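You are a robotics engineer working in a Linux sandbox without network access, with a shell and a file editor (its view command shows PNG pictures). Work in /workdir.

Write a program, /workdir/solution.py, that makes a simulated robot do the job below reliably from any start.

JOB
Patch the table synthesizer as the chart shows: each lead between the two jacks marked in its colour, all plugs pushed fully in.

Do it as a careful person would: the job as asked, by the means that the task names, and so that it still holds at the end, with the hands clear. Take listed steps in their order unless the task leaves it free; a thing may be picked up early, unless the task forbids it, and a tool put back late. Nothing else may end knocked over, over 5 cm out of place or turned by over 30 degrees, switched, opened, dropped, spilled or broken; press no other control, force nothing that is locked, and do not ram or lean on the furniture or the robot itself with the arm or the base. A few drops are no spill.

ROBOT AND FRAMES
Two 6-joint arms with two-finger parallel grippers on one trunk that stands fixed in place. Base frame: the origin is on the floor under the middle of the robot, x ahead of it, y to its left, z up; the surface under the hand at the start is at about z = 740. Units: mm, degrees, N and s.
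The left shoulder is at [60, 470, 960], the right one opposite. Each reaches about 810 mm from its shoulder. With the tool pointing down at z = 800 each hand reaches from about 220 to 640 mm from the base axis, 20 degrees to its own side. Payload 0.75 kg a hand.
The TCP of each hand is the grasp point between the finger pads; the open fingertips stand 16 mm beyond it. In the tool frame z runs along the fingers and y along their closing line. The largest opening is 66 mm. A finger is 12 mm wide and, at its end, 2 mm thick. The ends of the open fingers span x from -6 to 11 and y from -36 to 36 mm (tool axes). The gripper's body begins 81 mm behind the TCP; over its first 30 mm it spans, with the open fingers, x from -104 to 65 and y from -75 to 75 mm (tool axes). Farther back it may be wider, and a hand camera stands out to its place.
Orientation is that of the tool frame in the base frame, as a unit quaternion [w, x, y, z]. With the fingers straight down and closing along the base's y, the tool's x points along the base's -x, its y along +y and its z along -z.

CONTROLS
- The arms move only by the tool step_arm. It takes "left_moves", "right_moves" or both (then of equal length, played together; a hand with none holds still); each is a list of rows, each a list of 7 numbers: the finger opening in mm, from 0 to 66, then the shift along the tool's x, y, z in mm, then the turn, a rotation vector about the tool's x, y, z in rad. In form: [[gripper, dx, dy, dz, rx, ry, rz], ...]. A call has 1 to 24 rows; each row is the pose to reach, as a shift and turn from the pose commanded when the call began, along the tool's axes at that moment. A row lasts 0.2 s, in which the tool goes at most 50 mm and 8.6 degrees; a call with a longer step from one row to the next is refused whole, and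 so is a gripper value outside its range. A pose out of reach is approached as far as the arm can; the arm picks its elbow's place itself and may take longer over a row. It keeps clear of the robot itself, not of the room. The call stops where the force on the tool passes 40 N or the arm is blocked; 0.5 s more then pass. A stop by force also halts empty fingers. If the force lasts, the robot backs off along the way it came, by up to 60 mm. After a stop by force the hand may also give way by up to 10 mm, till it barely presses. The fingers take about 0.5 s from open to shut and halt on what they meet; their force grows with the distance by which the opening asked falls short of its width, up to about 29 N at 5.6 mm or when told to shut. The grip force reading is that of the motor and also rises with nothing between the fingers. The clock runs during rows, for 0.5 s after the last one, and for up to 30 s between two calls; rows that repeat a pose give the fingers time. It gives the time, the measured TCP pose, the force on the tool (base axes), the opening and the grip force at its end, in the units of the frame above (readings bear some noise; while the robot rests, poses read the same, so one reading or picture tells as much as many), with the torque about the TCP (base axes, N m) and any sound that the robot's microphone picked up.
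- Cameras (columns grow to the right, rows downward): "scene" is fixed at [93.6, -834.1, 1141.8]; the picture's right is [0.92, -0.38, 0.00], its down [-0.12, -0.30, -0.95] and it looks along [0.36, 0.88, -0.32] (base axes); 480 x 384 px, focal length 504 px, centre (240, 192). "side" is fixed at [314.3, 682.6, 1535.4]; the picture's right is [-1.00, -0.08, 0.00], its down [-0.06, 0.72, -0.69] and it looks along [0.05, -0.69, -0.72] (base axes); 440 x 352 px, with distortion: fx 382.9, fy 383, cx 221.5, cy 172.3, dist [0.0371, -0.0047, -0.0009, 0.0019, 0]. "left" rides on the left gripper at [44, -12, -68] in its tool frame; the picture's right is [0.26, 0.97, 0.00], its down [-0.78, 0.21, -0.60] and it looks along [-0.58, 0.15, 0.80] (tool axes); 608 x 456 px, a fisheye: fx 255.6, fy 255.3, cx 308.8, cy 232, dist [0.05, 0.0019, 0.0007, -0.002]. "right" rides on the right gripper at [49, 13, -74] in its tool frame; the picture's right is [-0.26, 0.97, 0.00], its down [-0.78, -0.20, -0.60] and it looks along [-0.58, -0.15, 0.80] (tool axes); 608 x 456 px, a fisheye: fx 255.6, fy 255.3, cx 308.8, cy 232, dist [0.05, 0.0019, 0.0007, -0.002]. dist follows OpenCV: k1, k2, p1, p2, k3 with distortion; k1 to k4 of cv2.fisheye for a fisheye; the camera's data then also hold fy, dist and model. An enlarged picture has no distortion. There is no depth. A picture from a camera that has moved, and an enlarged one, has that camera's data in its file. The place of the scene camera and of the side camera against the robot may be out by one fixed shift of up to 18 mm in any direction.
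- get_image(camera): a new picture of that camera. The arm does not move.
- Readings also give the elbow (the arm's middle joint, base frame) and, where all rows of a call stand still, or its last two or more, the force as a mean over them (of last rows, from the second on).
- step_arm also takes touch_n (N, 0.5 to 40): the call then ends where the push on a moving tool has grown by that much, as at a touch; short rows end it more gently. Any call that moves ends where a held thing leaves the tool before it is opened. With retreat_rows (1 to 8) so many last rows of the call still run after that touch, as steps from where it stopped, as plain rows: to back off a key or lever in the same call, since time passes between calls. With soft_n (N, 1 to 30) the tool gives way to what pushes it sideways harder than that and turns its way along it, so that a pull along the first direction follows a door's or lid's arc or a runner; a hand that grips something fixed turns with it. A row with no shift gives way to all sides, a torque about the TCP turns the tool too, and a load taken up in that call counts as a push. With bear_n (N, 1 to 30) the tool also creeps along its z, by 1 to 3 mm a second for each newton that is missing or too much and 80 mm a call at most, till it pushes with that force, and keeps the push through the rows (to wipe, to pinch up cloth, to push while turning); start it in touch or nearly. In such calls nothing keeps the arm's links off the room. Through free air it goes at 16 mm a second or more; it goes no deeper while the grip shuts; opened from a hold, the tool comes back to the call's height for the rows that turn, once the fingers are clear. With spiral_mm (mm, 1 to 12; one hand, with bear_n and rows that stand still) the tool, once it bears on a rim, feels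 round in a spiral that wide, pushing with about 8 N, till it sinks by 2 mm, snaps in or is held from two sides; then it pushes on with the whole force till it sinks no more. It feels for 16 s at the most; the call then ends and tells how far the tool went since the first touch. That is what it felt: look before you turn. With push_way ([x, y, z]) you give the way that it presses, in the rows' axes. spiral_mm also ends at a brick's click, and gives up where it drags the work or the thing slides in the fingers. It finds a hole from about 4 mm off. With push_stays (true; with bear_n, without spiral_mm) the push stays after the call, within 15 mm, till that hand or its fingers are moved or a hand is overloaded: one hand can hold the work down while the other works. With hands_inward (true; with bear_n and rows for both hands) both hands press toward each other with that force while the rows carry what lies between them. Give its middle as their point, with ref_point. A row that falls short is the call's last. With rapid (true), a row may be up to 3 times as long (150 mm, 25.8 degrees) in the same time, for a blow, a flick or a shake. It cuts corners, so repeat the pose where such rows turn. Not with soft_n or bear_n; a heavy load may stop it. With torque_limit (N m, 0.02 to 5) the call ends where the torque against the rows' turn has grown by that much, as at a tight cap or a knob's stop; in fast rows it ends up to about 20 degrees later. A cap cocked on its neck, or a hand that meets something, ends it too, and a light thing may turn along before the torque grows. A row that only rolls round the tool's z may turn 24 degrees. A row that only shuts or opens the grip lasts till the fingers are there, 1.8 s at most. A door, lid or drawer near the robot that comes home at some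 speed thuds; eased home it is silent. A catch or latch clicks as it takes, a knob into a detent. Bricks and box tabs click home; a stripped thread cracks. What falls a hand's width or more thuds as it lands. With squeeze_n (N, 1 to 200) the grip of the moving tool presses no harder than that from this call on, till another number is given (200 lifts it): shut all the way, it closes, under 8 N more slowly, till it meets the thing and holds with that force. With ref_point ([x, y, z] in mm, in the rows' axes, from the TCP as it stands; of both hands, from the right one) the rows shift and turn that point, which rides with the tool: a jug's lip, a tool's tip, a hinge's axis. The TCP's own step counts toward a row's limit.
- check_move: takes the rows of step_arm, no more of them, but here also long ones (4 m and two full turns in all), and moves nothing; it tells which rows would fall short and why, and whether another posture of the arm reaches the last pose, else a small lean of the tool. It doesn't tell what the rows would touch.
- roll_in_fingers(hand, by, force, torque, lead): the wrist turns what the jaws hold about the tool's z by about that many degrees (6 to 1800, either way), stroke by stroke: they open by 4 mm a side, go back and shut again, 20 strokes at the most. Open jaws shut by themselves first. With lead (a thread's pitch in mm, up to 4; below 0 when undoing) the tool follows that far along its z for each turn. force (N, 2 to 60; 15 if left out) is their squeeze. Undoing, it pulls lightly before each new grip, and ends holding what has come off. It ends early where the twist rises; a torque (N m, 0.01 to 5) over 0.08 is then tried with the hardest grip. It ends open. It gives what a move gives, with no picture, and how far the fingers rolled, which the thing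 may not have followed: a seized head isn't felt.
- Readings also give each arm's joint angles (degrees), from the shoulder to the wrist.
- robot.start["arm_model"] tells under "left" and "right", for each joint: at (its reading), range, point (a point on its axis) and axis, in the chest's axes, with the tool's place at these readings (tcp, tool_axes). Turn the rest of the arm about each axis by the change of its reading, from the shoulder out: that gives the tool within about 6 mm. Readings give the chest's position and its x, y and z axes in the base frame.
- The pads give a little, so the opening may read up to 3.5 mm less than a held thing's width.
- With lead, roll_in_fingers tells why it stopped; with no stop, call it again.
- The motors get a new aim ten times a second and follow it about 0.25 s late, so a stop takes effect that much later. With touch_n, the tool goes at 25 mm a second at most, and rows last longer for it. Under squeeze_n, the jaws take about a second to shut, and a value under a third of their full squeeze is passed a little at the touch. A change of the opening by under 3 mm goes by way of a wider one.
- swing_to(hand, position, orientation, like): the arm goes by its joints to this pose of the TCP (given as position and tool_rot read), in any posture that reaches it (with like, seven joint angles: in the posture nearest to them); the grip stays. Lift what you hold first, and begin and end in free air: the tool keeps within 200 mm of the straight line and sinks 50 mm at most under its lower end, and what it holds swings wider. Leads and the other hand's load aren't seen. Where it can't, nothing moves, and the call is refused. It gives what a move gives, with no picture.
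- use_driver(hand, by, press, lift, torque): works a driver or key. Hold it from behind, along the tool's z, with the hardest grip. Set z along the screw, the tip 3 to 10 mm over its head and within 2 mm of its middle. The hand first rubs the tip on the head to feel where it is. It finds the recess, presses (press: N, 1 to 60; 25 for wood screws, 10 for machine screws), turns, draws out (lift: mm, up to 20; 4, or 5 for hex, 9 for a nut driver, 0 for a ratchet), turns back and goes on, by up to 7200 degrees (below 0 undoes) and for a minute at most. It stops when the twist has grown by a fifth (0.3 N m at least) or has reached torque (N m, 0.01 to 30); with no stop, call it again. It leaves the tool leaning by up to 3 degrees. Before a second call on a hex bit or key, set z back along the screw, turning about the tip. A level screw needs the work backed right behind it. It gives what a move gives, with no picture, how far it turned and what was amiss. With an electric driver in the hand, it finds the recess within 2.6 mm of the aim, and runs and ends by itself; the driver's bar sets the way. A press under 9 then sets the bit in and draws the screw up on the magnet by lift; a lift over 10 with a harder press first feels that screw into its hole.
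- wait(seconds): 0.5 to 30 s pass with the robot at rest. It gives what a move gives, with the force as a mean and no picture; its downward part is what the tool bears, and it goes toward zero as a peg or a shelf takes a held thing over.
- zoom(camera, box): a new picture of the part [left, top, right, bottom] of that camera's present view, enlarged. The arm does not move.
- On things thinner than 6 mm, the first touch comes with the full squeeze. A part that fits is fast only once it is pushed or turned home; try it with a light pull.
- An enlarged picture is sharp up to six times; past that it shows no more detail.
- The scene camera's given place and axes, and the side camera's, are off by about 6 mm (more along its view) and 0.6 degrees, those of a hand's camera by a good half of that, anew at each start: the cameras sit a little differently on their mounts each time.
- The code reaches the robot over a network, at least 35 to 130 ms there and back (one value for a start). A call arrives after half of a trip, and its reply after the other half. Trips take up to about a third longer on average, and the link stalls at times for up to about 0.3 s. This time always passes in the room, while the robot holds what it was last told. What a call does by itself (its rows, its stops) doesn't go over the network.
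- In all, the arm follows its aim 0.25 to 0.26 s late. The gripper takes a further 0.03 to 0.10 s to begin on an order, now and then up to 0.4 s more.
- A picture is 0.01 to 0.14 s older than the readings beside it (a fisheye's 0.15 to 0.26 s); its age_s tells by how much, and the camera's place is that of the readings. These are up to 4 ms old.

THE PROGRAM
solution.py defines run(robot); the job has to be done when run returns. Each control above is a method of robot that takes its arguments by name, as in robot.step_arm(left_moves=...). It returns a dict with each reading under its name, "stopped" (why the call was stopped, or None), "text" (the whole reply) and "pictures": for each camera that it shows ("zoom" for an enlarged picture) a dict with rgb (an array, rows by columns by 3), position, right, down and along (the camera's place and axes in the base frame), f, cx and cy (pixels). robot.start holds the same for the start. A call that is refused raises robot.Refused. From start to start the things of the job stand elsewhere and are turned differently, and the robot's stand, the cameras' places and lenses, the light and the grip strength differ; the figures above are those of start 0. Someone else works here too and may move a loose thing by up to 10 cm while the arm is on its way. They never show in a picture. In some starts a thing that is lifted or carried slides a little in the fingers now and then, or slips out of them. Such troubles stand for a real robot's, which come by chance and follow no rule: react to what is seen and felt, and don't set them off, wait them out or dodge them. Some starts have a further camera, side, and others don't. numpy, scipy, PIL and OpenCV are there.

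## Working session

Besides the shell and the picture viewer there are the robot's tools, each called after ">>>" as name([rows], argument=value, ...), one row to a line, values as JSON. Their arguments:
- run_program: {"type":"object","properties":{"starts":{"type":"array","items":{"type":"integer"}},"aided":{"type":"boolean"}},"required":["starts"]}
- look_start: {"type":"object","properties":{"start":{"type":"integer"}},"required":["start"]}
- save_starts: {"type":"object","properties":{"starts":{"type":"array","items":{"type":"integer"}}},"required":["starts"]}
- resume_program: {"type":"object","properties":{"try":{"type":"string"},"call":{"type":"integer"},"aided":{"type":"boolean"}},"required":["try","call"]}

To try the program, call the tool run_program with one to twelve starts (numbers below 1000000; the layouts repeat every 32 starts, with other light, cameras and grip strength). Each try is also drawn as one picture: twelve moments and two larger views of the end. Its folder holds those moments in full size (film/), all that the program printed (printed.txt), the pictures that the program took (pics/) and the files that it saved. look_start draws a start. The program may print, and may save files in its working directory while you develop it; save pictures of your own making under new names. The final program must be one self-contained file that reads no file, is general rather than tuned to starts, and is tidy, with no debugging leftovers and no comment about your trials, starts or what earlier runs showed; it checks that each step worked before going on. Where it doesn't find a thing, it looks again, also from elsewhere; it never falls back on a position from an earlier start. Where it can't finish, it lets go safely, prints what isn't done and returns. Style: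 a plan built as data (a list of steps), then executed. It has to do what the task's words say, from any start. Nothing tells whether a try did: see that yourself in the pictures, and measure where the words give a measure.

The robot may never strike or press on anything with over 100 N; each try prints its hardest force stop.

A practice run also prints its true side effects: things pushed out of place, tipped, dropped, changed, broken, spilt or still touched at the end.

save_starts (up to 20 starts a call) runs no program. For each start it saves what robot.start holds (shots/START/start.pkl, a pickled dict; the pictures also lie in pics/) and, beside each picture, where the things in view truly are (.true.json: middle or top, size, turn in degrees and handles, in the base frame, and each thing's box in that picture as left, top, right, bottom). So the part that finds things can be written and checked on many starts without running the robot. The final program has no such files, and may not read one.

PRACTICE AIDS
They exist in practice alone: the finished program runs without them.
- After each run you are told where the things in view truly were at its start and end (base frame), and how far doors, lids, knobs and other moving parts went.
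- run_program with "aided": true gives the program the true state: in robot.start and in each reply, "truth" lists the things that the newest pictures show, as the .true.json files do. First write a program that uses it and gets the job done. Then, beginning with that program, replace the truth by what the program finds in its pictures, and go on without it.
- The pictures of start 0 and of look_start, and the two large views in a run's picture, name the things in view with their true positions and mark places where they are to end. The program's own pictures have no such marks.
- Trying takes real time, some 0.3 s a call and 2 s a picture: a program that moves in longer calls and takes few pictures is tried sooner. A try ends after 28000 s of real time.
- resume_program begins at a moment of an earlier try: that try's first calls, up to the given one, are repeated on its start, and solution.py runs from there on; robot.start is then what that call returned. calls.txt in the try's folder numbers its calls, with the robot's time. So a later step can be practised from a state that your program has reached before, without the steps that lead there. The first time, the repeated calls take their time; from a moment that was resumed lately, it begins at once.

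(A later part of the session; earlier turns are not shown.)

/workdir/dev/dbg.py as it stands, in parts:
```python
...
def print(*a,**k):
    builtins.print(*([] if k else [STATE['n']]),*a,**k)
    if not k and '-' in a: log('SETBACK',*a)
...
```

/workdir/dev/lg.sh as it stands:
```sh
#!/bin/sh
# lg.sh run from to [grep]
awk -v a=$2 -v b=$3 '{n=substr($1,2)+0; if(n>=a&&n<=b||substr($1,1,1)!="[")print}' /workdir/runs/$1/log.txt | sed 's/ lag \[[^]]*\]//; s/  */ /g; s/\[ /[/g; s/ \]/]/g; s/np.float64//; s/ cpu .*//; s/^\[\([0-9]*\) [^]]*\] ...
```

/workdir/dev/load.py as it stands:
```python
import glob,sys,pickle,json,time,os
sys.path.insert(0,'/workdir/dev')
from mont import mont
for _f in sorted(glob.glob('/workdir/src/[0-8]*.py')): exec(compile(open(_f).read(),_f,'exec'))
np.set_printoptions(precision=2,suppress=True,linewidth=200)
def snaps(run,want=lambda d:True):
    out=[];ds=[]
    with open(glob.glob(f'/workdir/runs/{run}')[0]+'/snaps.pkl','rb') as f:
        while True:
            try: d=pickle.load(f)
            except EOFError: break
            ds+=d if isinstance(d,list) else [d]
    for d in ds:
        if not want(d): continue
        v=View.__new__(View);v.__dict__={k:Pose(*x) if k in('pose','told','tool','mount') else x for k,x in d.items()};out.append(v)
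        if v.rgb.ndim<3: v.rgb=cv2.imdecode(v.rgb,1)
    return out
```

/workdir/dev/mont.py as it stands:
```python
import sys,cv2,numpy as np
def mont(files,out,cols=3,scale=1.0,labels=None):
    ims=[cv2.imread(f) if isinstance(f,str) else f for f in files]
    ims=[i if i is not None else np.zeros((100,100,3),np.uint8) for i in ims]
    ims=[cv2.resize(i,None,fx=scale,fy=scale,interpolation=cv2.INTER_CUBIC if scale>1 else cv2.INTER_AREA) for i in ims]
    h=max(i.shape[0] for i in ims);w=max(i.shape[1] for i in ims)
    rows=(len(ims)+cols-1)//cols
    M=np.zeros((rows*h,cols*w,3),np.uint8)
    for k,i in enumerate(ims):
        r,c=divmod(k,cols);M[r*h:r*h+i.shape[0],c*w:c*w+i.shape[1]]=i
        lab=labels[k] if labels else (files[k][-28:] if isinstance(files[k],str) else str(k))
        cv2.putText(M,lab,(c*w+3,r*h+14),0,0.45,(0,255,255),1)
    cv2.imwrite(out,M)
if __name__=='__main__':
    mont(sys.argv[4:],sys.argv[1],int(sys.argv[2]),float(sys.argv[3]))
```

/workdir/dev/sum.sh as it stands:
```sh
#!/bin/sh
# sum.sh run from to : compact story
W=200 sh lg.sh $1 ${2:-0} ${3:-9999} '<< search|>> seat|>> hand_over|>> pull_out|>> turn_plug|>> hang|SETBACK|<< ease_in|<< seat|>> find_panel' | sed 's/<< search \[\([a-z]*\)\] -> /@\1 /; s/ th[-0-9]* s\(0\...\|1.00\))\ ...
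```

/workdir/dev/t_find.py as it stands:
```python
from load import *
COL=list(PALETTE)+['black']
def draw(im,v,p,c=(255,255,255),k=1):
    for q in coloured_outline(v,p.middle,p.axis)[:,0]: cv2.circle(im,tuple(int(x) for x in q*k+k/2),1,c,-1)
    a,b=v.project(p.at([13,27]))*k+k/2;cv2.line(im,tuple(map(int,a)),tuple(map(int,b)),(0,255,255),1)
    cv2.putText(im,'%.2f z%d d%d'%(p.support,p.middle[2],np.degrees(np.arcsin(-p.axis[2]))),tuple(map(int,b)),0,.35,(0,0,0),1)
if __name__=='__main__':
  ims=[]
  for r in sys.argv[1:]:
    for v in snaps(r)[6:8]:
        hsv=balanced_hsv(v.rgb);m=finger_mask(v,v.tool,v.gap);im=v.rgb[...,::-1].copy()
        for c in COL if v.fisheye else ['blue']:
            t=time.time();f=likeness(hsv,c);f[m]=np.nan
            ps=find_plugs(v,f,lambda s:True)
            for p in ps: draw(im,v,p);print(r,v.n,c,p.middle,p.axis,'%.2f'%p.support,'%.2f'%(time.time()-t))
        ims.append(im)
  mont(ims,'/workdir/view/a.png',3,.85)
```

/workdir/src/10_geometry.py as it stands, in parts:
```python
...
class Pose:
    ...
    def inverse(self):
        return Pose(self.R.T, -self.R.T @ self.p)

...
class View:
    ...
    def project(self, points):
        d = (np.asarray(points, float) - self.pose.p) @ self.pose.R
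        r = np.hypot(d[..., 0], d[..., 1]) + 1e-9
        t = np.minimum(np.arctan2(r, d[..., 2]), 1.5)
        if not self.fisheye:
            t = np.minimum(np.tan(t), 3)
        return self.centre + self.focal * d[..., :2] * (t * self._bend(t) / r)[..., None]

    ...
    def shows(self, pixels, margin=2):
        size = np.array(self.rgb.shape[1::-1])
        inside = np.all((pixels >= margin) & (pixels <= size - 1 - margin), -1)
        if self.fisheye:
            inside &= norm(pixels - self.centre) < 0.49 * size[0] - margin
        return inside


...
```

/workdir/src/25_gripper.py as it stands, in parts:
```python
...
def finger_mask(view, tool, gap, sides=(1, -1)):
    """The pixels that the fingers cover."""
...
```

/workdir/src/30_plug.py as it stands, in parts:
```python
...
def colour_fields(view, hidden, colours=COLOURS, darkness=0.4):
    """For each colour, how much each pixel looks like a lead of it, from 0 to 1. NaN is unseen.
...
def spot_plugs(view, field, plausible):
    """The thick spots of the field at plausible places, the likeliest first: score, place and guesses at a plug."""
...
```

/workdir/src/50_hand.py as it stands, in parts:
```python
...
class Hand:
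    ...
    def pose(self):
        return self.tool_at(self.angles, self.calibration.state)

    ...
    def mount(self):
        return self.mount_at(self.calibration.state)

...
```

```bash
cd /workdir/dev && sh sum.sh 028_start301 480 700; W=230 sh lg.sh 028_start301 500 600 'close_up|sight|SETBACK|search|order' | head -50; grep -h "np.float" ../runs/028_start301/log.txt | grep whereab; grep -B1 '<< order' ../runs/028_start301/log.txt | cut -c1-1200
```

```text
OK
512 @black [r, [-53 -136 23] [0.45 -0.2 -0.87] 0.58 521 SETBACK patch black - the plug is not where it was seen
547 @black [r, [-52 -136 23] [0.46 -0.2 -0.87] 0.58 552 SETBACK patch black - the plug is not where it was seen
600 @black [l, [34 236 -48] [0.01 -0.99 -0.11] 0.75 turn 616 RELAY hang T 632 pull15r hang 650 seat20r th41 T OK
666 @black [r, [23 -211 -49] [-1. -0.07 0.03] 0.80 turn 681 seat19r th41 T OK
698 @orange [r, [69 -277 -49] [-0.07 1. 0.04] 0.93 
500 << close_up [r, [-69.17 -173.91 -49.5], black] -> [[], ,]
504 << close_up [r, [-202.45 -185.99 -49.5], black] -> [[], ,]
505 << close_up [r, [42.17 -275.06 -49.5], black] -> [[], ,]
506 << close_up [r, [-6.46 -174.83 -49.5], black] -> [[], ,]
509 << close_up [r, [-80.83 -157.54 -49.5], black] -> [[Plug([-53.1 -136.3 23.9] [0.45 -0.2 -0.87] th152 s0.58)], ,]
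510 << close_up [r, [91.06 96.84 6.], black] -> [[], ,]
511 << close_up [r, [1.99 32.06 6.], black] -> [[], ,]
512 << close_up [r, [-15.89 26.86 6.], black] -> [[], ,]
512 << search [black] -> [r, Plug([-53.1 -136.3 23.9] [0.45 -0.2 -0.87] th152 s0.58)]
515 << close_up [r, [-53.14 -136.34 23.93], black] -> [[], ,]
515 << sight [r, Plug([-53.1 -136.3 23.9] [0.45 -0.2 -0.87] th152 s0.58), black] -> Plug([-42.4 -144. 19.] [-0.22 0.18 -0.96] th-167 s0.59)
518 << close_up [r, [-42.37 -144. 18.97], black] -> [[], ,]
518 << sight [r, Plug([-42.4 -144. 19.] [-0.22 0.18 -0.96] th-167 s0.59), black] -> Plug([-32.5 -137.9 13.2] [0.7 -0.17 -0.7] th135 s0.61)
521 << close_up [r, [-32.51 -137.88 13.18], black] -> [[Plug([-6. -143.6 5.] [-0.86 0.34 -0.39] th-115 s0.53)], ,]
521 << sight [r, Plug([-32.5 -137.9 13.2] [0.7 -0.17 -0.7] th135 s0.61), black] -> None
521 SETBACK patch black - the plug is not where it was seen
524 >> search [black]
527 << close_up [r, [-24.48 -84.17 6.], black] -> [[], ,]
528 << close_up [r, [-25.91 -135.25 6.], black] -> [[], ,]
529 << close_up [r, [-29.54 -28.37 6.], black] -> [[], ,]
530 << close_up [r, [-56.88 -141.05 -49.5], black] -> [[], ,]
533 << close_up [r, [-18.61 -87.66 6.], black] -> [[], ,]
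534 << close_up [r, [-63.99 -146.83 -49.5], black] -> [[], ,]
535 << close_up [r, [-62.99 -128.74 -49.5], black] -> [[], ,]
536 << close_up [r, [-63.86 -100.11 -49.5], black] -> [[], ,]
539 << close_up [r, [-5.09 -176.16 -49.5], black] -> [[], ,]
540 << close_up [r, [12.88 -177.57 -49.5], black] -> [[], ,]
541 << close_up [r, [-22.25 -174.14 -49.5], black] -> [[], ,]
544 << close_up [r, [-80.94 -160.73 -49.5], black] -> [[Plug([-52.8 -136.4 23.9] [0.46 -0.2 -0.87] th152 s0.58)], ,]
545 << close_up [r, [2.32 29.34 6.], black] -> [[], ,]
546 << close_up [r, [111.54 -26.87 6.], black] -> [[], ,]
547 << close_up [r, [41.86 -279.49 -49.5], black] -> [[], ,]
547 << search [black] -> [r, Plug([-52.8 -136.4 23.9] [0.46 -0.2 -0.87] th152 s0.58)]
550 << close_up [r, [-52.83 -136.43 23.89], black] -> [[], ,]
550 << sight [r, Plug([-52.8 -136.4 23.9] [0.46 -0.2 -0.87] th152 s0.58), black] -> Plug([-45.5 -141.7 6.] [-0.35 0.2 -0.92] th-159 s0.61)
552 << close_up [r, [-45.49 -141.66 6.05], black] -> [[], ,]
552 << sight [r, Plug([-45.5 -141.7 6.] [-0.35 0.2 -0.92] th-159 s0.61), black] -> None
552 SETBACK patch black - the plug is not where it was seen
555 >> search [black]
558 << close_up [r, [-21.47 -84.11 6.], black] -> [[], ,]
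559 << close_up [r, [-21.89 24.17 6.], black] -> [[], ,]
560 << close_up [r, [-22.14 -31.76 6.], black] -> [[], ,]
561 << close_up [r, [-56.6 -85.67 -49.5], black] -> [[], ,]
564 << close_up [r, [-18.59 -87.78 6.], black] -> [[], ,]
565 << close_up [r, [-54.64 -176.73 -49.5], black] -> [[], ,]
566 << close_up [r, [-63.43 -142.68 -49.5], black] -> [[], ,]
569 << close_up [r, [-17.3 -175.53 -49.5], black] -> [[], ,]
570 << close_up [r, [20.91 -177.88 -49.5], black] -> [[], ,]
571 << close_up [r, [49.88 -179.25 -49.5], black] -> [[], ,]
572 << close_up [r, [109.38 -177.35 -49.5], black] -> [[], ,]
[41 45.3 127] {'red': array([ -61.71, -225.4 ,  -49.5 ]), 'yellow': array([-76.82, 253.06, -49.5 ]), 'blue': array([-148.08,  289.04,  -49.5 ]), 'black': array([-202.71, -205.58,  -49.5 ]), 'orange': array([  69.57, -284.04,  -49.5 ]), 'purple': array([ 188.3 , -184.07,  -49.5 ]), 'pink': array([132.13, 263.36, -49.5 ]), 'green': array([-128.57, -132.19,  -49.5 ])} {'red': np.float32(0.98721325), 'yellow': np.float32(0.99508816), 'blue': np.float32(0.9865077), 'black': np.float32(0.93857104), 'orange': np.float32(0.99639684), 'purple': np.float32(0.9641854), 'pink': np.float32(0.7601011), 'green': np.float32(0.9911932)} set()
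[41 45.3 128] << order [] -> [red, yellow, pink, green, blue, purple, black, orange] cpu 0.10
```

```bash
cd /workdir/dev && for f in ../runs/02[2-8]*/log.txt; do echo -n "$(echo $f | cut -d/ -f3) "; grep -B1 '<< order' $f | head -1 | grep -o "'black': [^)]*)" | tr '\n' ' ' | sed "s/'black'://g; s/np.float32//; s/array//"; echo; done; python3 - <<'E'
from load import *
for v in snaps('028_start301',lambda d:d['by']=='survey'): print(v.n,v.hand)
E
cat fld.py
```

```text
022_start107  ([ 99.54, 265.87, -49.5 ])  (0.9961156) 
022_start162  ([ 97.38, 253.16, -49.5 ])  (0.97632366) 
022_start27  ([ 60.87, 255.76, -49.5 ])  (0.9961857) 
022_start28  ([ 50.23, 250.1 , -49.5 ])  (0.9989066) 
022_start69  ([ 93.62, 266.61, -49.5 ])  (0.9987184) 
022_start73  ([108.44, 233.12, -49.5 ])  (0.92957765) 
022_start74  ([ 16.56, 277.21, -49.5 ])  (0.9997181) 
022_start80  ([ 46.58, 265.51, -49.5 ])  (0.93103266) 
026_start107  ([100.58, 262.28, -49.5 ])  (0.9887688) 
026_start224  ([ 27.18, 252.99, -49.5 ])  (0.99843276) 
026_start225  ([ 23.3, 269.6, -49.5])  (0.961944) 
026_start226  ([100.44, 241.28, -49.5 ])  (0.98701936) 
026_start228  ([-11.65, 242.88, -49.5 ])  (0.977694) 
026_start235  ([ 63.39, 276.58, -49.5 ])  (0.943575) 
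026_start236  ([ 94.06, 250.38, -49.5 ])  (0.89475614) 
026_start240  ([ 87.75, 256.56, -49.5 ])  (0.8726843) 
026_start254  ([  6.16, 296.9 , -49.5 ])  (0.9950629) 
026_start259  ([ 79.05, 225.24, -49.5 ])  (0.9915141) 
026_start31  ([-207.01, -174.49,  -49.5 ])  (0.9826632) 
026_start8  ([ 91.12, 271.77, -49.5 ])  (0.9982119) 
027_start226  ([135.14, 258.89, -49.5 ])  (0.9883326) 
027_start235  ([ 63.39, 277.79, -49.5 ])  (0.9688728) 
027_start236  ([ 94.19, 251.48, -49.5 ])  (0.8927185) 
027_start263  ([ 69.62, 268.84, -49.5 ])  (0.9993977) 
027_start271  ([-130.92, -209.28,  -49.5 ])  (0.76639843) 
027_start277  ([ 66.52, 240.07, -49.5 ])  (0.89741343) 
027_start31  ([-207.8 , -174.41,  -49.5 ])  (0.9879585) 
027_start56  ([111.66, 261.24, -49.5 ])  (0.98379266) 
028_start294  ([101.88, 273.4 , -49.5 ])  (0.9972556) 
028_start301  ([-202.71, -205.58,  -49.5 ])  (0.93857104) 
028_start302  ([ 83.59, 268.39, -49.5 ])  (0.9927624) 
028_start305  ([ 75.32, 258.08, -49.5 ])  (0.99988216) 
028_start306  ([ 60.46, 282.22, -49.5 ])  (0.9996152) 
028_start307  ([ 95.87, 235.29, -49.5 ])  (0.9578763) 
028_start308  ([ 96.18, 265.7 , -49.5 ])  (0.99760216) 
028_start310  ([ 37.88, 244.04, -49.5 ])  (0.96964186) 
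028_start311  ([ 91.22, 268.76, -49.5 ])  (0.9740385) 
028_start313  ([ 66.08, 224.34, -49.5 ])  (0.978546) 
028_start314  ([ 49.02, 294.35, -49.5 ])  (1.0) 
028_start317  ([ 85.59, 245.84, -49.5 ])  (0.9566587) 
18 left
19 left
37 right
38 right
# fld.py run colour n... : picture and colour field with spots
from load import *
run,c=sys.argv[1:3];ns=list(map(int,sys.argv[3:]));ims=[];labs=[]
for v in snaps(run,lambda d:d['n'] in ns):
    hid=finger_mask(v,v.pose@v.mount.inverse(),v.gap)|~v.shows(np.stack(np.indices(v.rgb.shape[:2])[::-1],-1))
    f=colour_fields(v,hid,[c])[c];g=cv2.cvtColor(np.uint8(np.nan_to_num(f,nan=.3)*255),cv2.COLOR_GRAY2BGR)
    for s,p,_ in spot_plugs(v,f,lambda p:-230<p[0]<320 and abs(p[1])<520):
        u=tuple(int(x) for x in v.project(p));cv2.circle(g,u,9,(0,0,255),1);cv2.putText(g,'%.2f'%s,u,0,.4,(0,255,0))
    ims+=[v.rgb[...,::-1].copy(),g];labs+=[str(v.n)]*2
mont(ims,'/workdir/view/a.png',2 if len(ns)<3 else 4,1.2 if len(ns)<3 else .8,labs)
```

```bash
cd /workdir/dev && cat > t_sv.py <<'E'
from load import *
ims=[];labs=[];c='black'
for run in ('028_start301','027_start31','027_start271'):
  vs=snaps(run,lambda d:d['by']=='survey')
  for v in vs[1:3]:
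    hid=finger_mask(v,v.pose@v.mount.inverse(),v.gap)|~v.shows(np.stack(np.indices(v.rgb.shape[:2])[::-1],-1))
    f=colour_fields(v,hid,[c],.7)[c];g=cv2.cvtColor(np.uint8(np.nan_to_num(f,nan=.3)*255),cv2.COLOR_GRAY2BGR)
    for s,p,_ in spot_plugs(v,f,lambda p:-230<p[0]<320 and abs(p[1])<520):
        u=tuple(int(x) for x in v.project(p));cv2.circle(g,u,9,(0,0,255),1);cv2.putText(g,'%.2f'%s,u,0,.7,(0,255,0),2)
    ims+=[v.rgb[...,::-1].copy(),g];labs+=[run+str(v.n)]*2
mont(ims,'/workdir/view/a.png',4,.55,labs)
E
python3 t_sv.py
```

```text
(no output)
```

View /workdir/view/a.png

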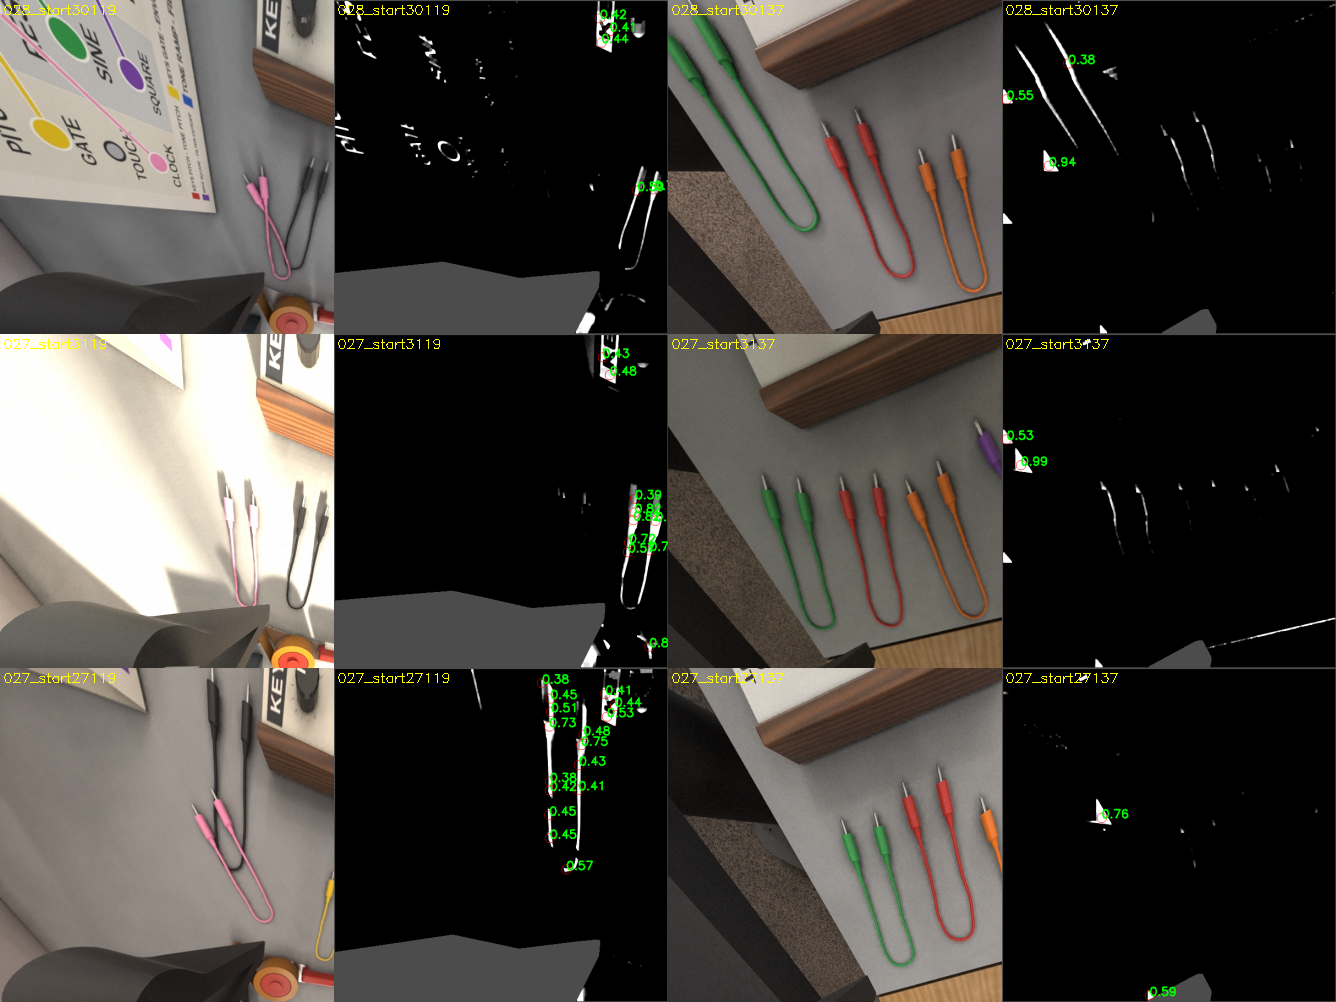

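```bash
cd /workdir/dev && grep -h '<< sight.*black' ../runs/02[78]*/log.txt | sed 's/.*-> //; s/cpu.*//' | grep -o 's[01]\.[0-9]*\|None' | sort | uniq -c | tr '\n' ' '; echo; sh sum.sh 028_start308 380 900; W=260 sh lg.sh 028_start308 700 860 'close_up.*Plug|sight|SETBACK|search' | head -30
```

```text
      4 None       1 s0.55       2 s0.56       2 s0.57       2 s0.58       3 s0.59       1 s0.60       5 s0.61       3 s0.62      10 s0.63       1 s0.64       4 s0.65       6 s0.66       5 s0.67       4 s0.68       3 s0.70       2 s0.71       2 s0.72       1 s0.73       1 s0.77 
OK
387 @blue [l, [-10 225 -40] [-0.37 0.76 -0.53] 0.86 turn turn 410 SETBACK patch blue - the plug lies askew in the fingers
444 @blue [l, [-11 243 -44] [-0.47 0.79 -0.39] 0.89 turn 459 RELAY T 475 pull14r 485 seat16r th45 T T F T 552 SETBACK patch blue - the plug would not snap home
571 @blue [r, [19 -141 6.1] [-0.42 0.91 -0.01] 0.95 turn 579 FINDPANEL 588 seat16r th42 T OK
607 @purple [r, [162 -244 -48] [-0.26 0.96 0.06] 0.93 turn hang 626 seat17r th41 T OK
643 @purple [r, [11 -225 -40] [-0.67 -0.51 -0.53] 0.93 651 seat7r th46 T OK
669 @black [l, [109 281 -49] [0.13 -0.99 0.02] 0.99 turn 684 RELAY hang T 700 pull15r hang 716 seat20r th39 T OK
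745 @black [r, [5.4 -196 10] [0.8 0.14 -0.58] 0.57 748 SETBACK patch black - the plug is not where it was seen
774 @black [r, [5.2 -196 11] [0.81 0.12 -0.58] 0.57 777 SETBACK patch black - the plug is not where it was seen
823 @black None 823 pull20r hang 839 seat20r th40 T OK
856 @black [r, [14 -244 -49] [-0.75 -0.66 -0.] 0.88 turn 870 seat19r th40 T OK
889 @orange [r, [70 -262 -48] [0. 1. 0.08] 0.95 turn 
729 >> search [black]
745 << close_up [r, [43.41 -187.45 -49.5], black] -> [[Plug([5.4 -196.8 10.5] [0.8 0.14 -0.58] th126 s0.57)], ,]
745 << search [black] -> [r, Plug([5.4 -196.8 10.5] [0.8 0.14 -0.58] th126 s0.57)]
748 << sight [r, Plug([5.4 -196.8 10.5] [0.8 0.14 -0.58] th126 s0.57), black] -> None
748 SETBACK patch black - the plug is not where it was seen
752 >> search [black]
768 << close_up [r, [44.69 -186.68 -49.5], black] -> [[Plug([5.2 -196.5 11.2] [0.81 0.12 -0.58] th125 s0.57)], ,]
774 << search [black] -> [r, Plug([5.2 -196.5 11.2] [0.81 0.12 -0.58] th125 s0.57)]
777 << sight [r, Plug([5.2 -196.5 11.2] [0.81 0.12 -0.58] th125 s0.57), black] -> None
777 SETBACK patch black - the plug is not where it was seen
781 >> search [black]
798 << close_up [r, [4.85 -176.03 -49.5], black] -> [[Plug([5.2 -195.8 9.4] [0.8 0.13 -0.58] th126 s0.55)], ,]
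823 << search [black] -> None
853 >> search [black]
856 << close_up [r, [18.58 -242.15 -49.5], black] -> [[Plug([14. -244.4 -49.5] [-0.75 -0.66 -0.] th-90 s0.88)], ,]
856 << search [black] -> [r, Plug([14. -244.4 -49.5] [-0.75 -0.66 -0.] th-90 s0.88)]
858 << close_up [r, [14.01 -244.44 -49.5], black] -> [[Plug([14. -244.4 -51.4] [-0.74 -0.67 -0.09] th-97 s0.56)], ,]
858 << sight [r, Plug([14. -244.4 -49.5] [-0.75 -0.66 -0.] th-90 s0.88), black] -> Plug([13.9 -244.3 -50.9] [-0.76 -0.65 0.] th-90 s0.62)
```

```bash
cd /workdir/dev && W=190 sh lg.sh 028_start308 485 570 | grep -v bearings | sed 's/strain [0-9.]* //; s/array//' | head -90; python3 show.py 028_start308 487-492 510-514 528-532
```

```text
485 << held_plug [r, Plug([5.7 0. 7.9] [0.64 0. 0.77] th40 s0.00)] -> Plug([-1.1 0.1 5.7] [0.71 -0.02 0.71] th45 s0.58)
485 << pull_out [r, 14, 5.0] -> Plug([-1.1 0.1 5.7] [0.71 -0.02 0.71] th45 s0.58)
485 << hand_over [l, Plug([4.9 -0.1 4.3] [0.66 0. 0.75] th42 s0.57), blue] -> [r, Plug([-1.1 0.1 5.7] [0.71 -0.02 0.71] th45 s0.58)]
485 >> seat [r, Plug([-1.1 0.1 5.7] [0.71 -0.02 0.71] th45 s0.58), 16, blue]
486 r move [30.6 -86. 50.2] err [-0.1 -2. -2.2] [0. 0.4 0.1] F [-1.4, 0.5, 0.7] gap 10.8 33.2 {'rest': 1, 'pace': 32}
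488 r move [48.5 -84.6 27.] err [-0.3 -0.5 -1.3] [-0.3 0.3 -0.] F [-3.7, -3.3, 0.9] gap 10.8 33.5 {'pace': 15, 'rest': 1}
490 << held_plug [r, Plug([-1.1 0.1 5.7] [0.71 -0.02 0.71] th45 s0.58)] -> Plug([-0.8 0.2 5.] [0.7 -0.01 0.71] th44 s0.57)
491 r move [48.6 -85.5 22.8] err [-0.9 -1.3 -0.3] [0.1 -0.1 -0.2] F [-3.0, -2.7, 2.1] gap 10.8 33.1 {'pace': 3}
492 r move [49.7 -84.2 18.5] err [0.2 -0.1 -0.5] [-0.2 0. 0.3] F [-1.1, -1.6, 3.1] gap 10.8 33.2 {'pace': 3, 'push': ([-0., -0., -2.])}
493 r move [49.8 -84.1 16.8] err [0.3 0. -0.7] [-0.1 0.1 0.2] F [2.1, 0.3, 2.0] gap 10.8 33.5 {'pace': 3, 'push': ([-0.34, 0.23, -2.74])}
493 << ease_in [r, Plug([-0.8 0.2 5.] [0.7 -0.01 0.71] th44 s0.57), 0, [48. -84. 0.]] -> True
494 r move [49.9 -84. 8.3] err [0.4 0.2 2.2] [-0.4 -0. 0.4] F [-0.9, -1.7, 14.9] gap 10.8 33.2 {'pace': 3, 'push': ([0, 0, -10])}
495 r move [49.9 -84. 8.2] err [0.4 0.1 2.1] [-0.5 -0.2 0.5] F [0.8, 0.6, 20.8] gap 10.8 32.2 {'pace': 3, 'push': ([0, 0, -15])}
496 r move [49.6 -84.1 8.7] err [-0.2 -0.1 -5.5] [-0.1 0.2 -0.1] F [9.9, 5.3, -9.6] gap 10.8 32.8 {'pace': 3, 'push': ([0., 0., 2.]), 'squeeze_n': 200}
497 r move [49.2 -84.1 9.1] err [-0.6 -0. -5.5] [-0.1 0.5 -0.1] F [8.6, 6.2, -12.4] gap 10.8 33.0 {'pace': 3, 'push': ([0., 0., 6.]), 'squeeze_n': 200}
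498 r move [49.4 -84. 10.4] err [-0.4 0. -4.7] [-0.3 0.5 -0.] F [-0.1, 1.6, -11.2] gap 10.8 33.0 {'pace': 3, 'push': ([2.46, -0.43, 10.]), 'squeeze_n': 200}
499 r move [51. -82.9 20.7] err [1. 1.2 4.3] [0.2 -0.3 -0.3] F [2.4, 2.9, -4.4] gap 10.8 32.7 {'pace': 3, 'push': ([-1.61, 1.92, 14.]), 'squeeze_n': 200}
500 r move [53.1 -76.9 43.7] err [3. 6.9 16.8] [1.5 -1.6 0.4] F [1.5, 0.6, -2.2] gap 10.8 32.3 {'pace': 3, 'push': ([-1.61, 1.92, 14.]), 'squeeze_n': 200}
501 r move [49.5 -83.5 48.2] err [-0.4 0.5 0.] [-0.1 0. -0.] F [1.9, 2.9, -2.8] gap 10.8 32.6 {'pace': 15}
501 << draw_up [r] -> None
502 r move [50.8 -81.3 120.4] err [1.3 2.1 0.4] [0.2 0.1 -0.] F [-0.5, 0.2, -3.8] gap 10.8 32.6 {'pace': 25}
503 << held_plug [r, Plug([-1.1 0.1 5.7] [0.71 -0.02 0.71] th45 s0.58)] -> Plug([-0.8 0.2 5.1] [0.71 -0.01 0.7] th45 s0.63)
504 r move [58.8 -69.3 50.5] err [-1. 0.1 -1.6] [-0.3 0.1 0.5] F [0.1, 1.9, 3.0] gap 10.8 33.3 {'rest': 1, 'pace': 32}
506 r move [51.2 -85.8 30.1] err [1.7 -1.7 2.] [0. 0.1 -0.2] F [0.7, 1.9, 1.4] gap 10.8 33.0 {'pace': 15, 'rest': 1}
508 << held_plug [r, Plug([-0.8 0.2 5.1] [0.71 -0.01 0.7] th45 s0.63)] -> Plug([-0.8 0.2 5.] [0.71 -0.01 0.71] th45 s0.61)
509 r move [50.1 -84.1 22.7] err [0.5 0. -0.4] [0.2 0.1 -0.1] F [-3.1, -2.7, 0.9] gap 10.8 32.7 {'pace': 3}
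510 r move [49.7 -84.2 18.5] err [0.1 -0.1 -0.6] [0. -0.4 0.] F [3.2, 1.2, 2.9] gap 10.8 33.7 {'pace': 3, 'push': ([-0., -0., -2.])}
511 r move [49.7 -84.2 17.1] err [0.1 -0.1 -0.4] [0.1 -0.1 0.1] F [0.4, 0.7, 4.4] gap 10.8 33.0 {'pace': 3, 'push': ([-0.48, 0.11, -2.74])}
511 << ease_in [r, Plug([-0.8 0.2 5.] [0.71 -0.01 0.71] th45 s0.61), 0, [48. -84. 0.]] -> True
512 r move [50.1 -83.9 7.8] err [0.5 0.3 1.7] [-0.3 -0.3 0.3] F [-7.8, -6.9, 16.5] gap 10.8 33.0 {'pace': 3, 'push': ([0, 0, -10])}
513 r move [50.2 -84. 7.7] err [0.6 0.2 1.6] [-0.3 -0.3 0.3] F [-1.6, 0.4, 22.6] gap 10.8 33.4 {'pace': 3, 'push': ([0, 0, -15])}
514 r move [49.4 -83.9 8.7] err [-0.7 0.2 -4.9] [-0.2 0.5 -0.2] F [5.0, 1.5, -10.7] gap 10.8 33.1 {'pace': 3, 'push': ([0., 0., 2.]), 'squeeze_n': 200}
515 r move [49.6 -83.7 9.1] err [-0.5 0.3 -5.6] [-0.2 0.4 -0.1] F [4.8, 4.6, -9.8] gap 10.8 33.5 {'pace': 3, 'push': ([0., 0., 6.]), 'squeeze_n': 200}
516 r move [49.7 -83.9 9.3] err [-0.4 0.1 -5.8] [-0. 0.4 -0.3] F [1.1, 4.1, -13.0] gap 10.8 32.9 {'pace': 3, 'push': ([2.46, -0.43, 10.]), 'squeeze_n': 200}
517 r move [49.7 -83.7 16.8] err [-0.5 0.3 1.5] [-0. 0.1 -0.3] F [-6.8, -5.6, -6.0] gap 10.8 33.7 {'pace': 3, 'push': ([-1.61, 1.92, 14.]), 'squeeze_n': 200}
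518 r move [54.3 -77.6 38.7] err [3.8 6.2 15.8] [1.1 -1.6 0.1] F [0.6, 0.6, -2.7] gap 10.8 34.0 {'pace': 3, 'push': ([-1.61, 1.92, 14.]), 'squeeze_n': 200}
519 r move [49.3 -83.6 45.9] err [-0.9 0.3 -1.8] [0.4 0.1 -0.1] F [3.4, 2.9, -3.3] gap 10.8 33.4 {'pace': 15}
519 << draw_up [r] -> None
520 r move [49.3 -82. 116.1] err [-0. 1.7 -3.9] [-0.2 0. -0.1] F [0.3, 0.8, -2.7] gap 10.8 33.2 {'pace': 25}
521 << held_plug [r, Plug([-0.8 0.2 5.1] [0.71 -0.01 0.7] th45 s0.63)] -> Plug([-0.8 0.2 5.1] [0.71 -0.01 0.71] th45 s0.61)
522 r move [60.6 -99. 48.] err [-0.7 -1.5 -4.1] [-0.3 0.3 0.3] F [0.9, 1.1, 0.9] gap 10.8 33.1 {'rest': 1, 'pace': 32}
524 r move [47.3 -84.6 22.1] err [-2.1 -0.5 -5.9] [-0.7 0.7 -0.1] F [-0.7, -2.6, 2.3] gap 10.8 33.0 {'pace': 15, 'rest': 1}
526 << held_plug [r, Plug([-0.8 0.2 5.1] [0.71 -0.01 0.71] th45 s0.61)] -> Plug([-0.7 0.2 4.7] [0.74 0.01 0.67] th48 s0.52)
527 r move [51.8 -83.6 23.7] err [1.6 0.4 0.7] [0.1 0.2 -0.3] F [0.8, 0.7, 1.2] gap 10.8 32.5 {'pace': 3}
528 r move [50.5 -83.5 19.7] err [0.2 0.5 0.7] [-0. -0.3 0.2] F [-1.5, -0.6, 5.5] gap 10.8 33.4 {'pace': 3, 'push': ([-0., -0., -2.])}
529 r move [49.8 -83.8 19.4] err [-0.5 0.2 0.7] [-0.1 -0. -0.] F [-5.2, -4.1, 5.0] gap 10.8 33.2 {'pace': 3, 'push': ([-0.47, -0.77, -2.74])}
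530 r move [50. -83.7 19.2] err [-0.2 0.3 0.8] [0.1 -0.1 0.1] F [-7.5, -3.9, 12.1] gap 10.8 32.8 {'pace': 3, 'push': ([0.66, -0.19, -3.75])}
531 r move [50. -83.7 19.2] err [-0.2 0.3 1.] [-0.1 -0.1 0.2] F [-8.1, -2.7, 10.2] gap 10.8 33.0 {'pace': 3, 'push': ([0.24, -0.56, -5.14])}
532 r move [50.1 -83.7 19.1] err [-0.2 0.3 0.9] [-0.1 -0. 0.1] F [-5.6, -2.6, 12.4] gap 10.8 33.0 {'pace': 3, 'push': ([0.23, -0.42, -7.05])}
532 << ease_in [r, Plug([-0.7 0.2 4.7] [0.74 0.01 0.67] th48 s0.52), 6, [48. -84. 0.]] -> False
533 r move [50. -84. 35.] err [-0.1 -0.2 0.9] [-0.1 -0.1 0.] F [0.1, -0.1, -2.6] gap 10.8 33.0 {'pace': 15, 'push': ([0., 0., 0.])}
534 r move [50.9 -84.7 29.5] err [0.7 -0.8 1.5] [-0.1 -0.1 0.2] F [0.5, 0.8, 2.2] gap 10.8 32.9 {'pace': 15, 'rest': 1}
536 << held_plug [r, Plug([-0.7 0.2 4.7] [0.74 0.01 0.67] th48 s0.52)] -> Plug([-0.8 0.2 4.9] [0.71 -0. 0.71] th45 s0.60)
537 r move [49.3 -84.9 23.9] err [-0.3 -0.9 0.8] [0.1 -0.2 -0.] F [-3.7, -2.2, 1.2] gap 10.8 33.3 {'pace': 3}
538 r move [49.2 -84.4 18.5] err [-0.4 -0.4 -0.5] [-0.1 -0.2 0.] F [-0.7, -1.6, 2.8] gap 10.8 32.9 {'pace': 3, 'push': ([-0., -0., -2.])}
539 r move [49.6 -84.3 18.4] err [-0. -0.3 0.9] [-0.1 -0.2 0.] F [-0.7, -1.4, 3.3] gap 10.8 33.5 {'pace': 3, 'push': ([0.52, 0.66, -2.74])}
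540 r move [49.7 -84. 17.6] err [0.1 -0.1 0.2] [0. -0. -0.1] F [0.8, -0.4, 3.1] gap 10.8 33.3 {'pace': 3, 'push': ([-0.08, 0.5 , -3.75])}
541 r move [49.4 -84. 16.7] err [-0.2 -0.1 0.1] [0. -0. -0.1] F [3.0, 1.5, 4.6] gap 10.8 33.4 {'pace': 3, 'push': ([-0.12, 0.08, -5.14])}
541 << ease_in [r, Plug([-0.8 0.2 4.9] [0.71 -0. 0.71] th45 s0.60), 6, [48. -84. 0.]] -> True
542 r move [49.9 -84.2 8.1] err [0.3 -0.2 2.1] [-0.2 -0.3 0.] F [-1.8, -1.4, 14.4] gap 10.8 32.8 {'pace': 3, 'push': ([0, 0, -10])}
543 r move [50. -84.2 8.2] err [0.3 -0.2 2.1] [-0. -0.6 -0.] F [-4.7, -2.1, 17.4] gap 10.8 32.9 {'pace': 3, 'push': ([3, 3, -15])}
544 r move [50. -84.2 8.1] err [0.3 -0.2 2.1] [-0.4 -0.3 0.1] F [2.0, 0.0, 20.5] gap 10.8 33.0 {'pace': 3, 'push': ([-3, -3, -15])}
545 r move [49.9 -84.2 8.] err [0.2 -0.2 2.] [-0.1 -0.5 0.2] F [3.0, 1.8, 24.3] gap 10.8 33.0 {'pace': 3, 'push': ([0, 0, -21])}
546 r move [48.7 -84.2 9.] err [-1.1 -0. -5.] [-0.3 0.3 0.] F [9.0, 6.5, -12.0] gap 10.8 33.1 {'pace': 3, 'push': ([0., 0., 2.]), 'squeeze_n': 200}
547 r move [48.9 -84.1 10.] err [-0.9 0.1 -5.] [-0.2 0.3 0.] F [8.1, 6.0, -11.1] gap 10.8 32.6 {'pace': 3, 'push': ([0., 0., 6.]), 'squeeze_n': 200}
548 r move [49.2 -84.4 15.5] err [-0.6 -0.2 -0.5] [0.1 0.2 -0.2] F [-5.7, 0.0, -8.0] gap 10.8 33.2 {'pace': 3, 'push': ([2.46, -0.43, 10.]), 'squeeze_n': 200}
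549 r move [54.5 -80.9 36.6] err [4.4 3.2 15.] [0.9 -1.3 -0.2] F [-0.3, -0.8, -3.1] gap 10.8 32.9 {'pace': 3, 'push': ([2.46, -0.43, 10.]), 'squeeze_n': 200}
550 r move [50.4 -84.1 49.3] err [0.5 0.1 1.2] [0.1 -0.1 -0.2] F [3.0, 2.5, -2.6] gap 10.8 33.3 {'pace': 15}
550 << draw_up [r] -> None
551 r move [48.1 -83.4 119.7] err [-2.3 0.7 -0.3] [-0. -0.1 0.3] F [0.3, 0.2, -2.5] gap 10.8 33.1 {'pace': 25}
552 << held_plug [r, Plug([-0.8 0.2 5.1] [0.71 -0.01 0.71] th45 s0.61)] -> Plug([-0.9 0.1 5.1] [0.7 -0.01 0.71] th45 s0.59)
552 SETBACK patch blue - the plug would not snap home
553 >> recover [blue]
554 r move [48.7 -83. 129.6] err [0.6 0.3 3.9] [0.3 -0.3 -0.3] F [0.3, -0.1, -4.2] gap 10.8 32.6 {'pace': 3, 'push': ([0., 0., 2.]), 'squeeze_n': 200}
555 r move [47.7 -82.5 140.3] err [-0.4 0.8 4.6] [0.5 -0.4 0.1] F [-1.6, 0.3, -3.4] gap 10.8 32.7 {'pace': 3, 'push': ([0., 0., 2.]), 'squeeze_n': 200}
556 r move [45.5 -83.8 158.4] err [-2.6 -0.4 -1.3] [-0.1 0.3 -0.1] F [-0.8, 1.5, -4.8] gap 10.8 33.1 {'pace': 15}
556 << draw_up [r] -> None
557 r move [44.6 -84.6 138.] err [-0.9 -0.8 -1.3] [0.2 -0.3 -0.2] F [-0.9, 0.1, 0.7] gap 10.8 32.7 
558 r move [45.6 -84.3 120.7] err [0. -0.5 0.7] [-0.1 -0.2 0.] F [-0.3, 2.0, 1.3] gap 10.8 32.6 
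559 r move [39. -104.8 120.1] err [-1.1 1.7 -0.4] [0.2 -0.2 0.2] F [-1.0, 0.6, -2.5] gap 10.8 33.4 
560 r move [33.7 -123.4 120.2] err [-0.6 5.8 -0.6] [0.3 0. 0.4] F [-0.1, 2.8, -3.7] gap 10.5 33.1 
561 r move [24.7 -143.7 117.8] err [-3.3 8.1 -3.] [0.4 0.4 0.4] F [2.2, 8.2, -4.6] gap 10.5 33.1 
562 r move [12.2 -158.4 113.5] err [-9.1 15.8 -7.3] [1.1 1.2 0.5] F [-0.6, 18.7, -9.6] gap 10.5 32.8 
563 r move [4. -174.6 111.5] err [-10.3 21.8 -9.] [1.4 1.4 0.4] F [1.1, 19.5, -9.5] gap 10.5 33.1 
564 r move [1. -173.6 112.3] err [-2.9 0.9 0.8] [0.3 0.4 -0.6] F [-1.7, 4.5, -1.9] gap 10.5 33.4 {'push': ([0., 0., 0.])}
565 TEXT heard: thud
565 r move [4.8 -178.2 114.3] err [0. 0. 0.] [0. 0. 0.] F [-2.3, -2.0, -1.7] gap 20.5 0.1 {'opening': 21}
566 r move [-23.1 -175.2 230.1] err [1.4 -4. 0.9] [-0.6 0.1 -0.4] F [1.0, 0.2, -3.2] gap 20.5 0.1 {'pace': 25}
567 r move [-21.7 -177.5 231.2] err [1.4 -2.3 1.2] [-0. 0.1 -0.] F [-0.3, -0.3, -0.6] gap 20.5 0.0 
568 r move [-21.6 -177.3 230.6] err [1.5 -2. 0.5] [-0.4 0. -0.2] F [-3.2, -2.4, -2.7] gap 20.5 0.1 
```

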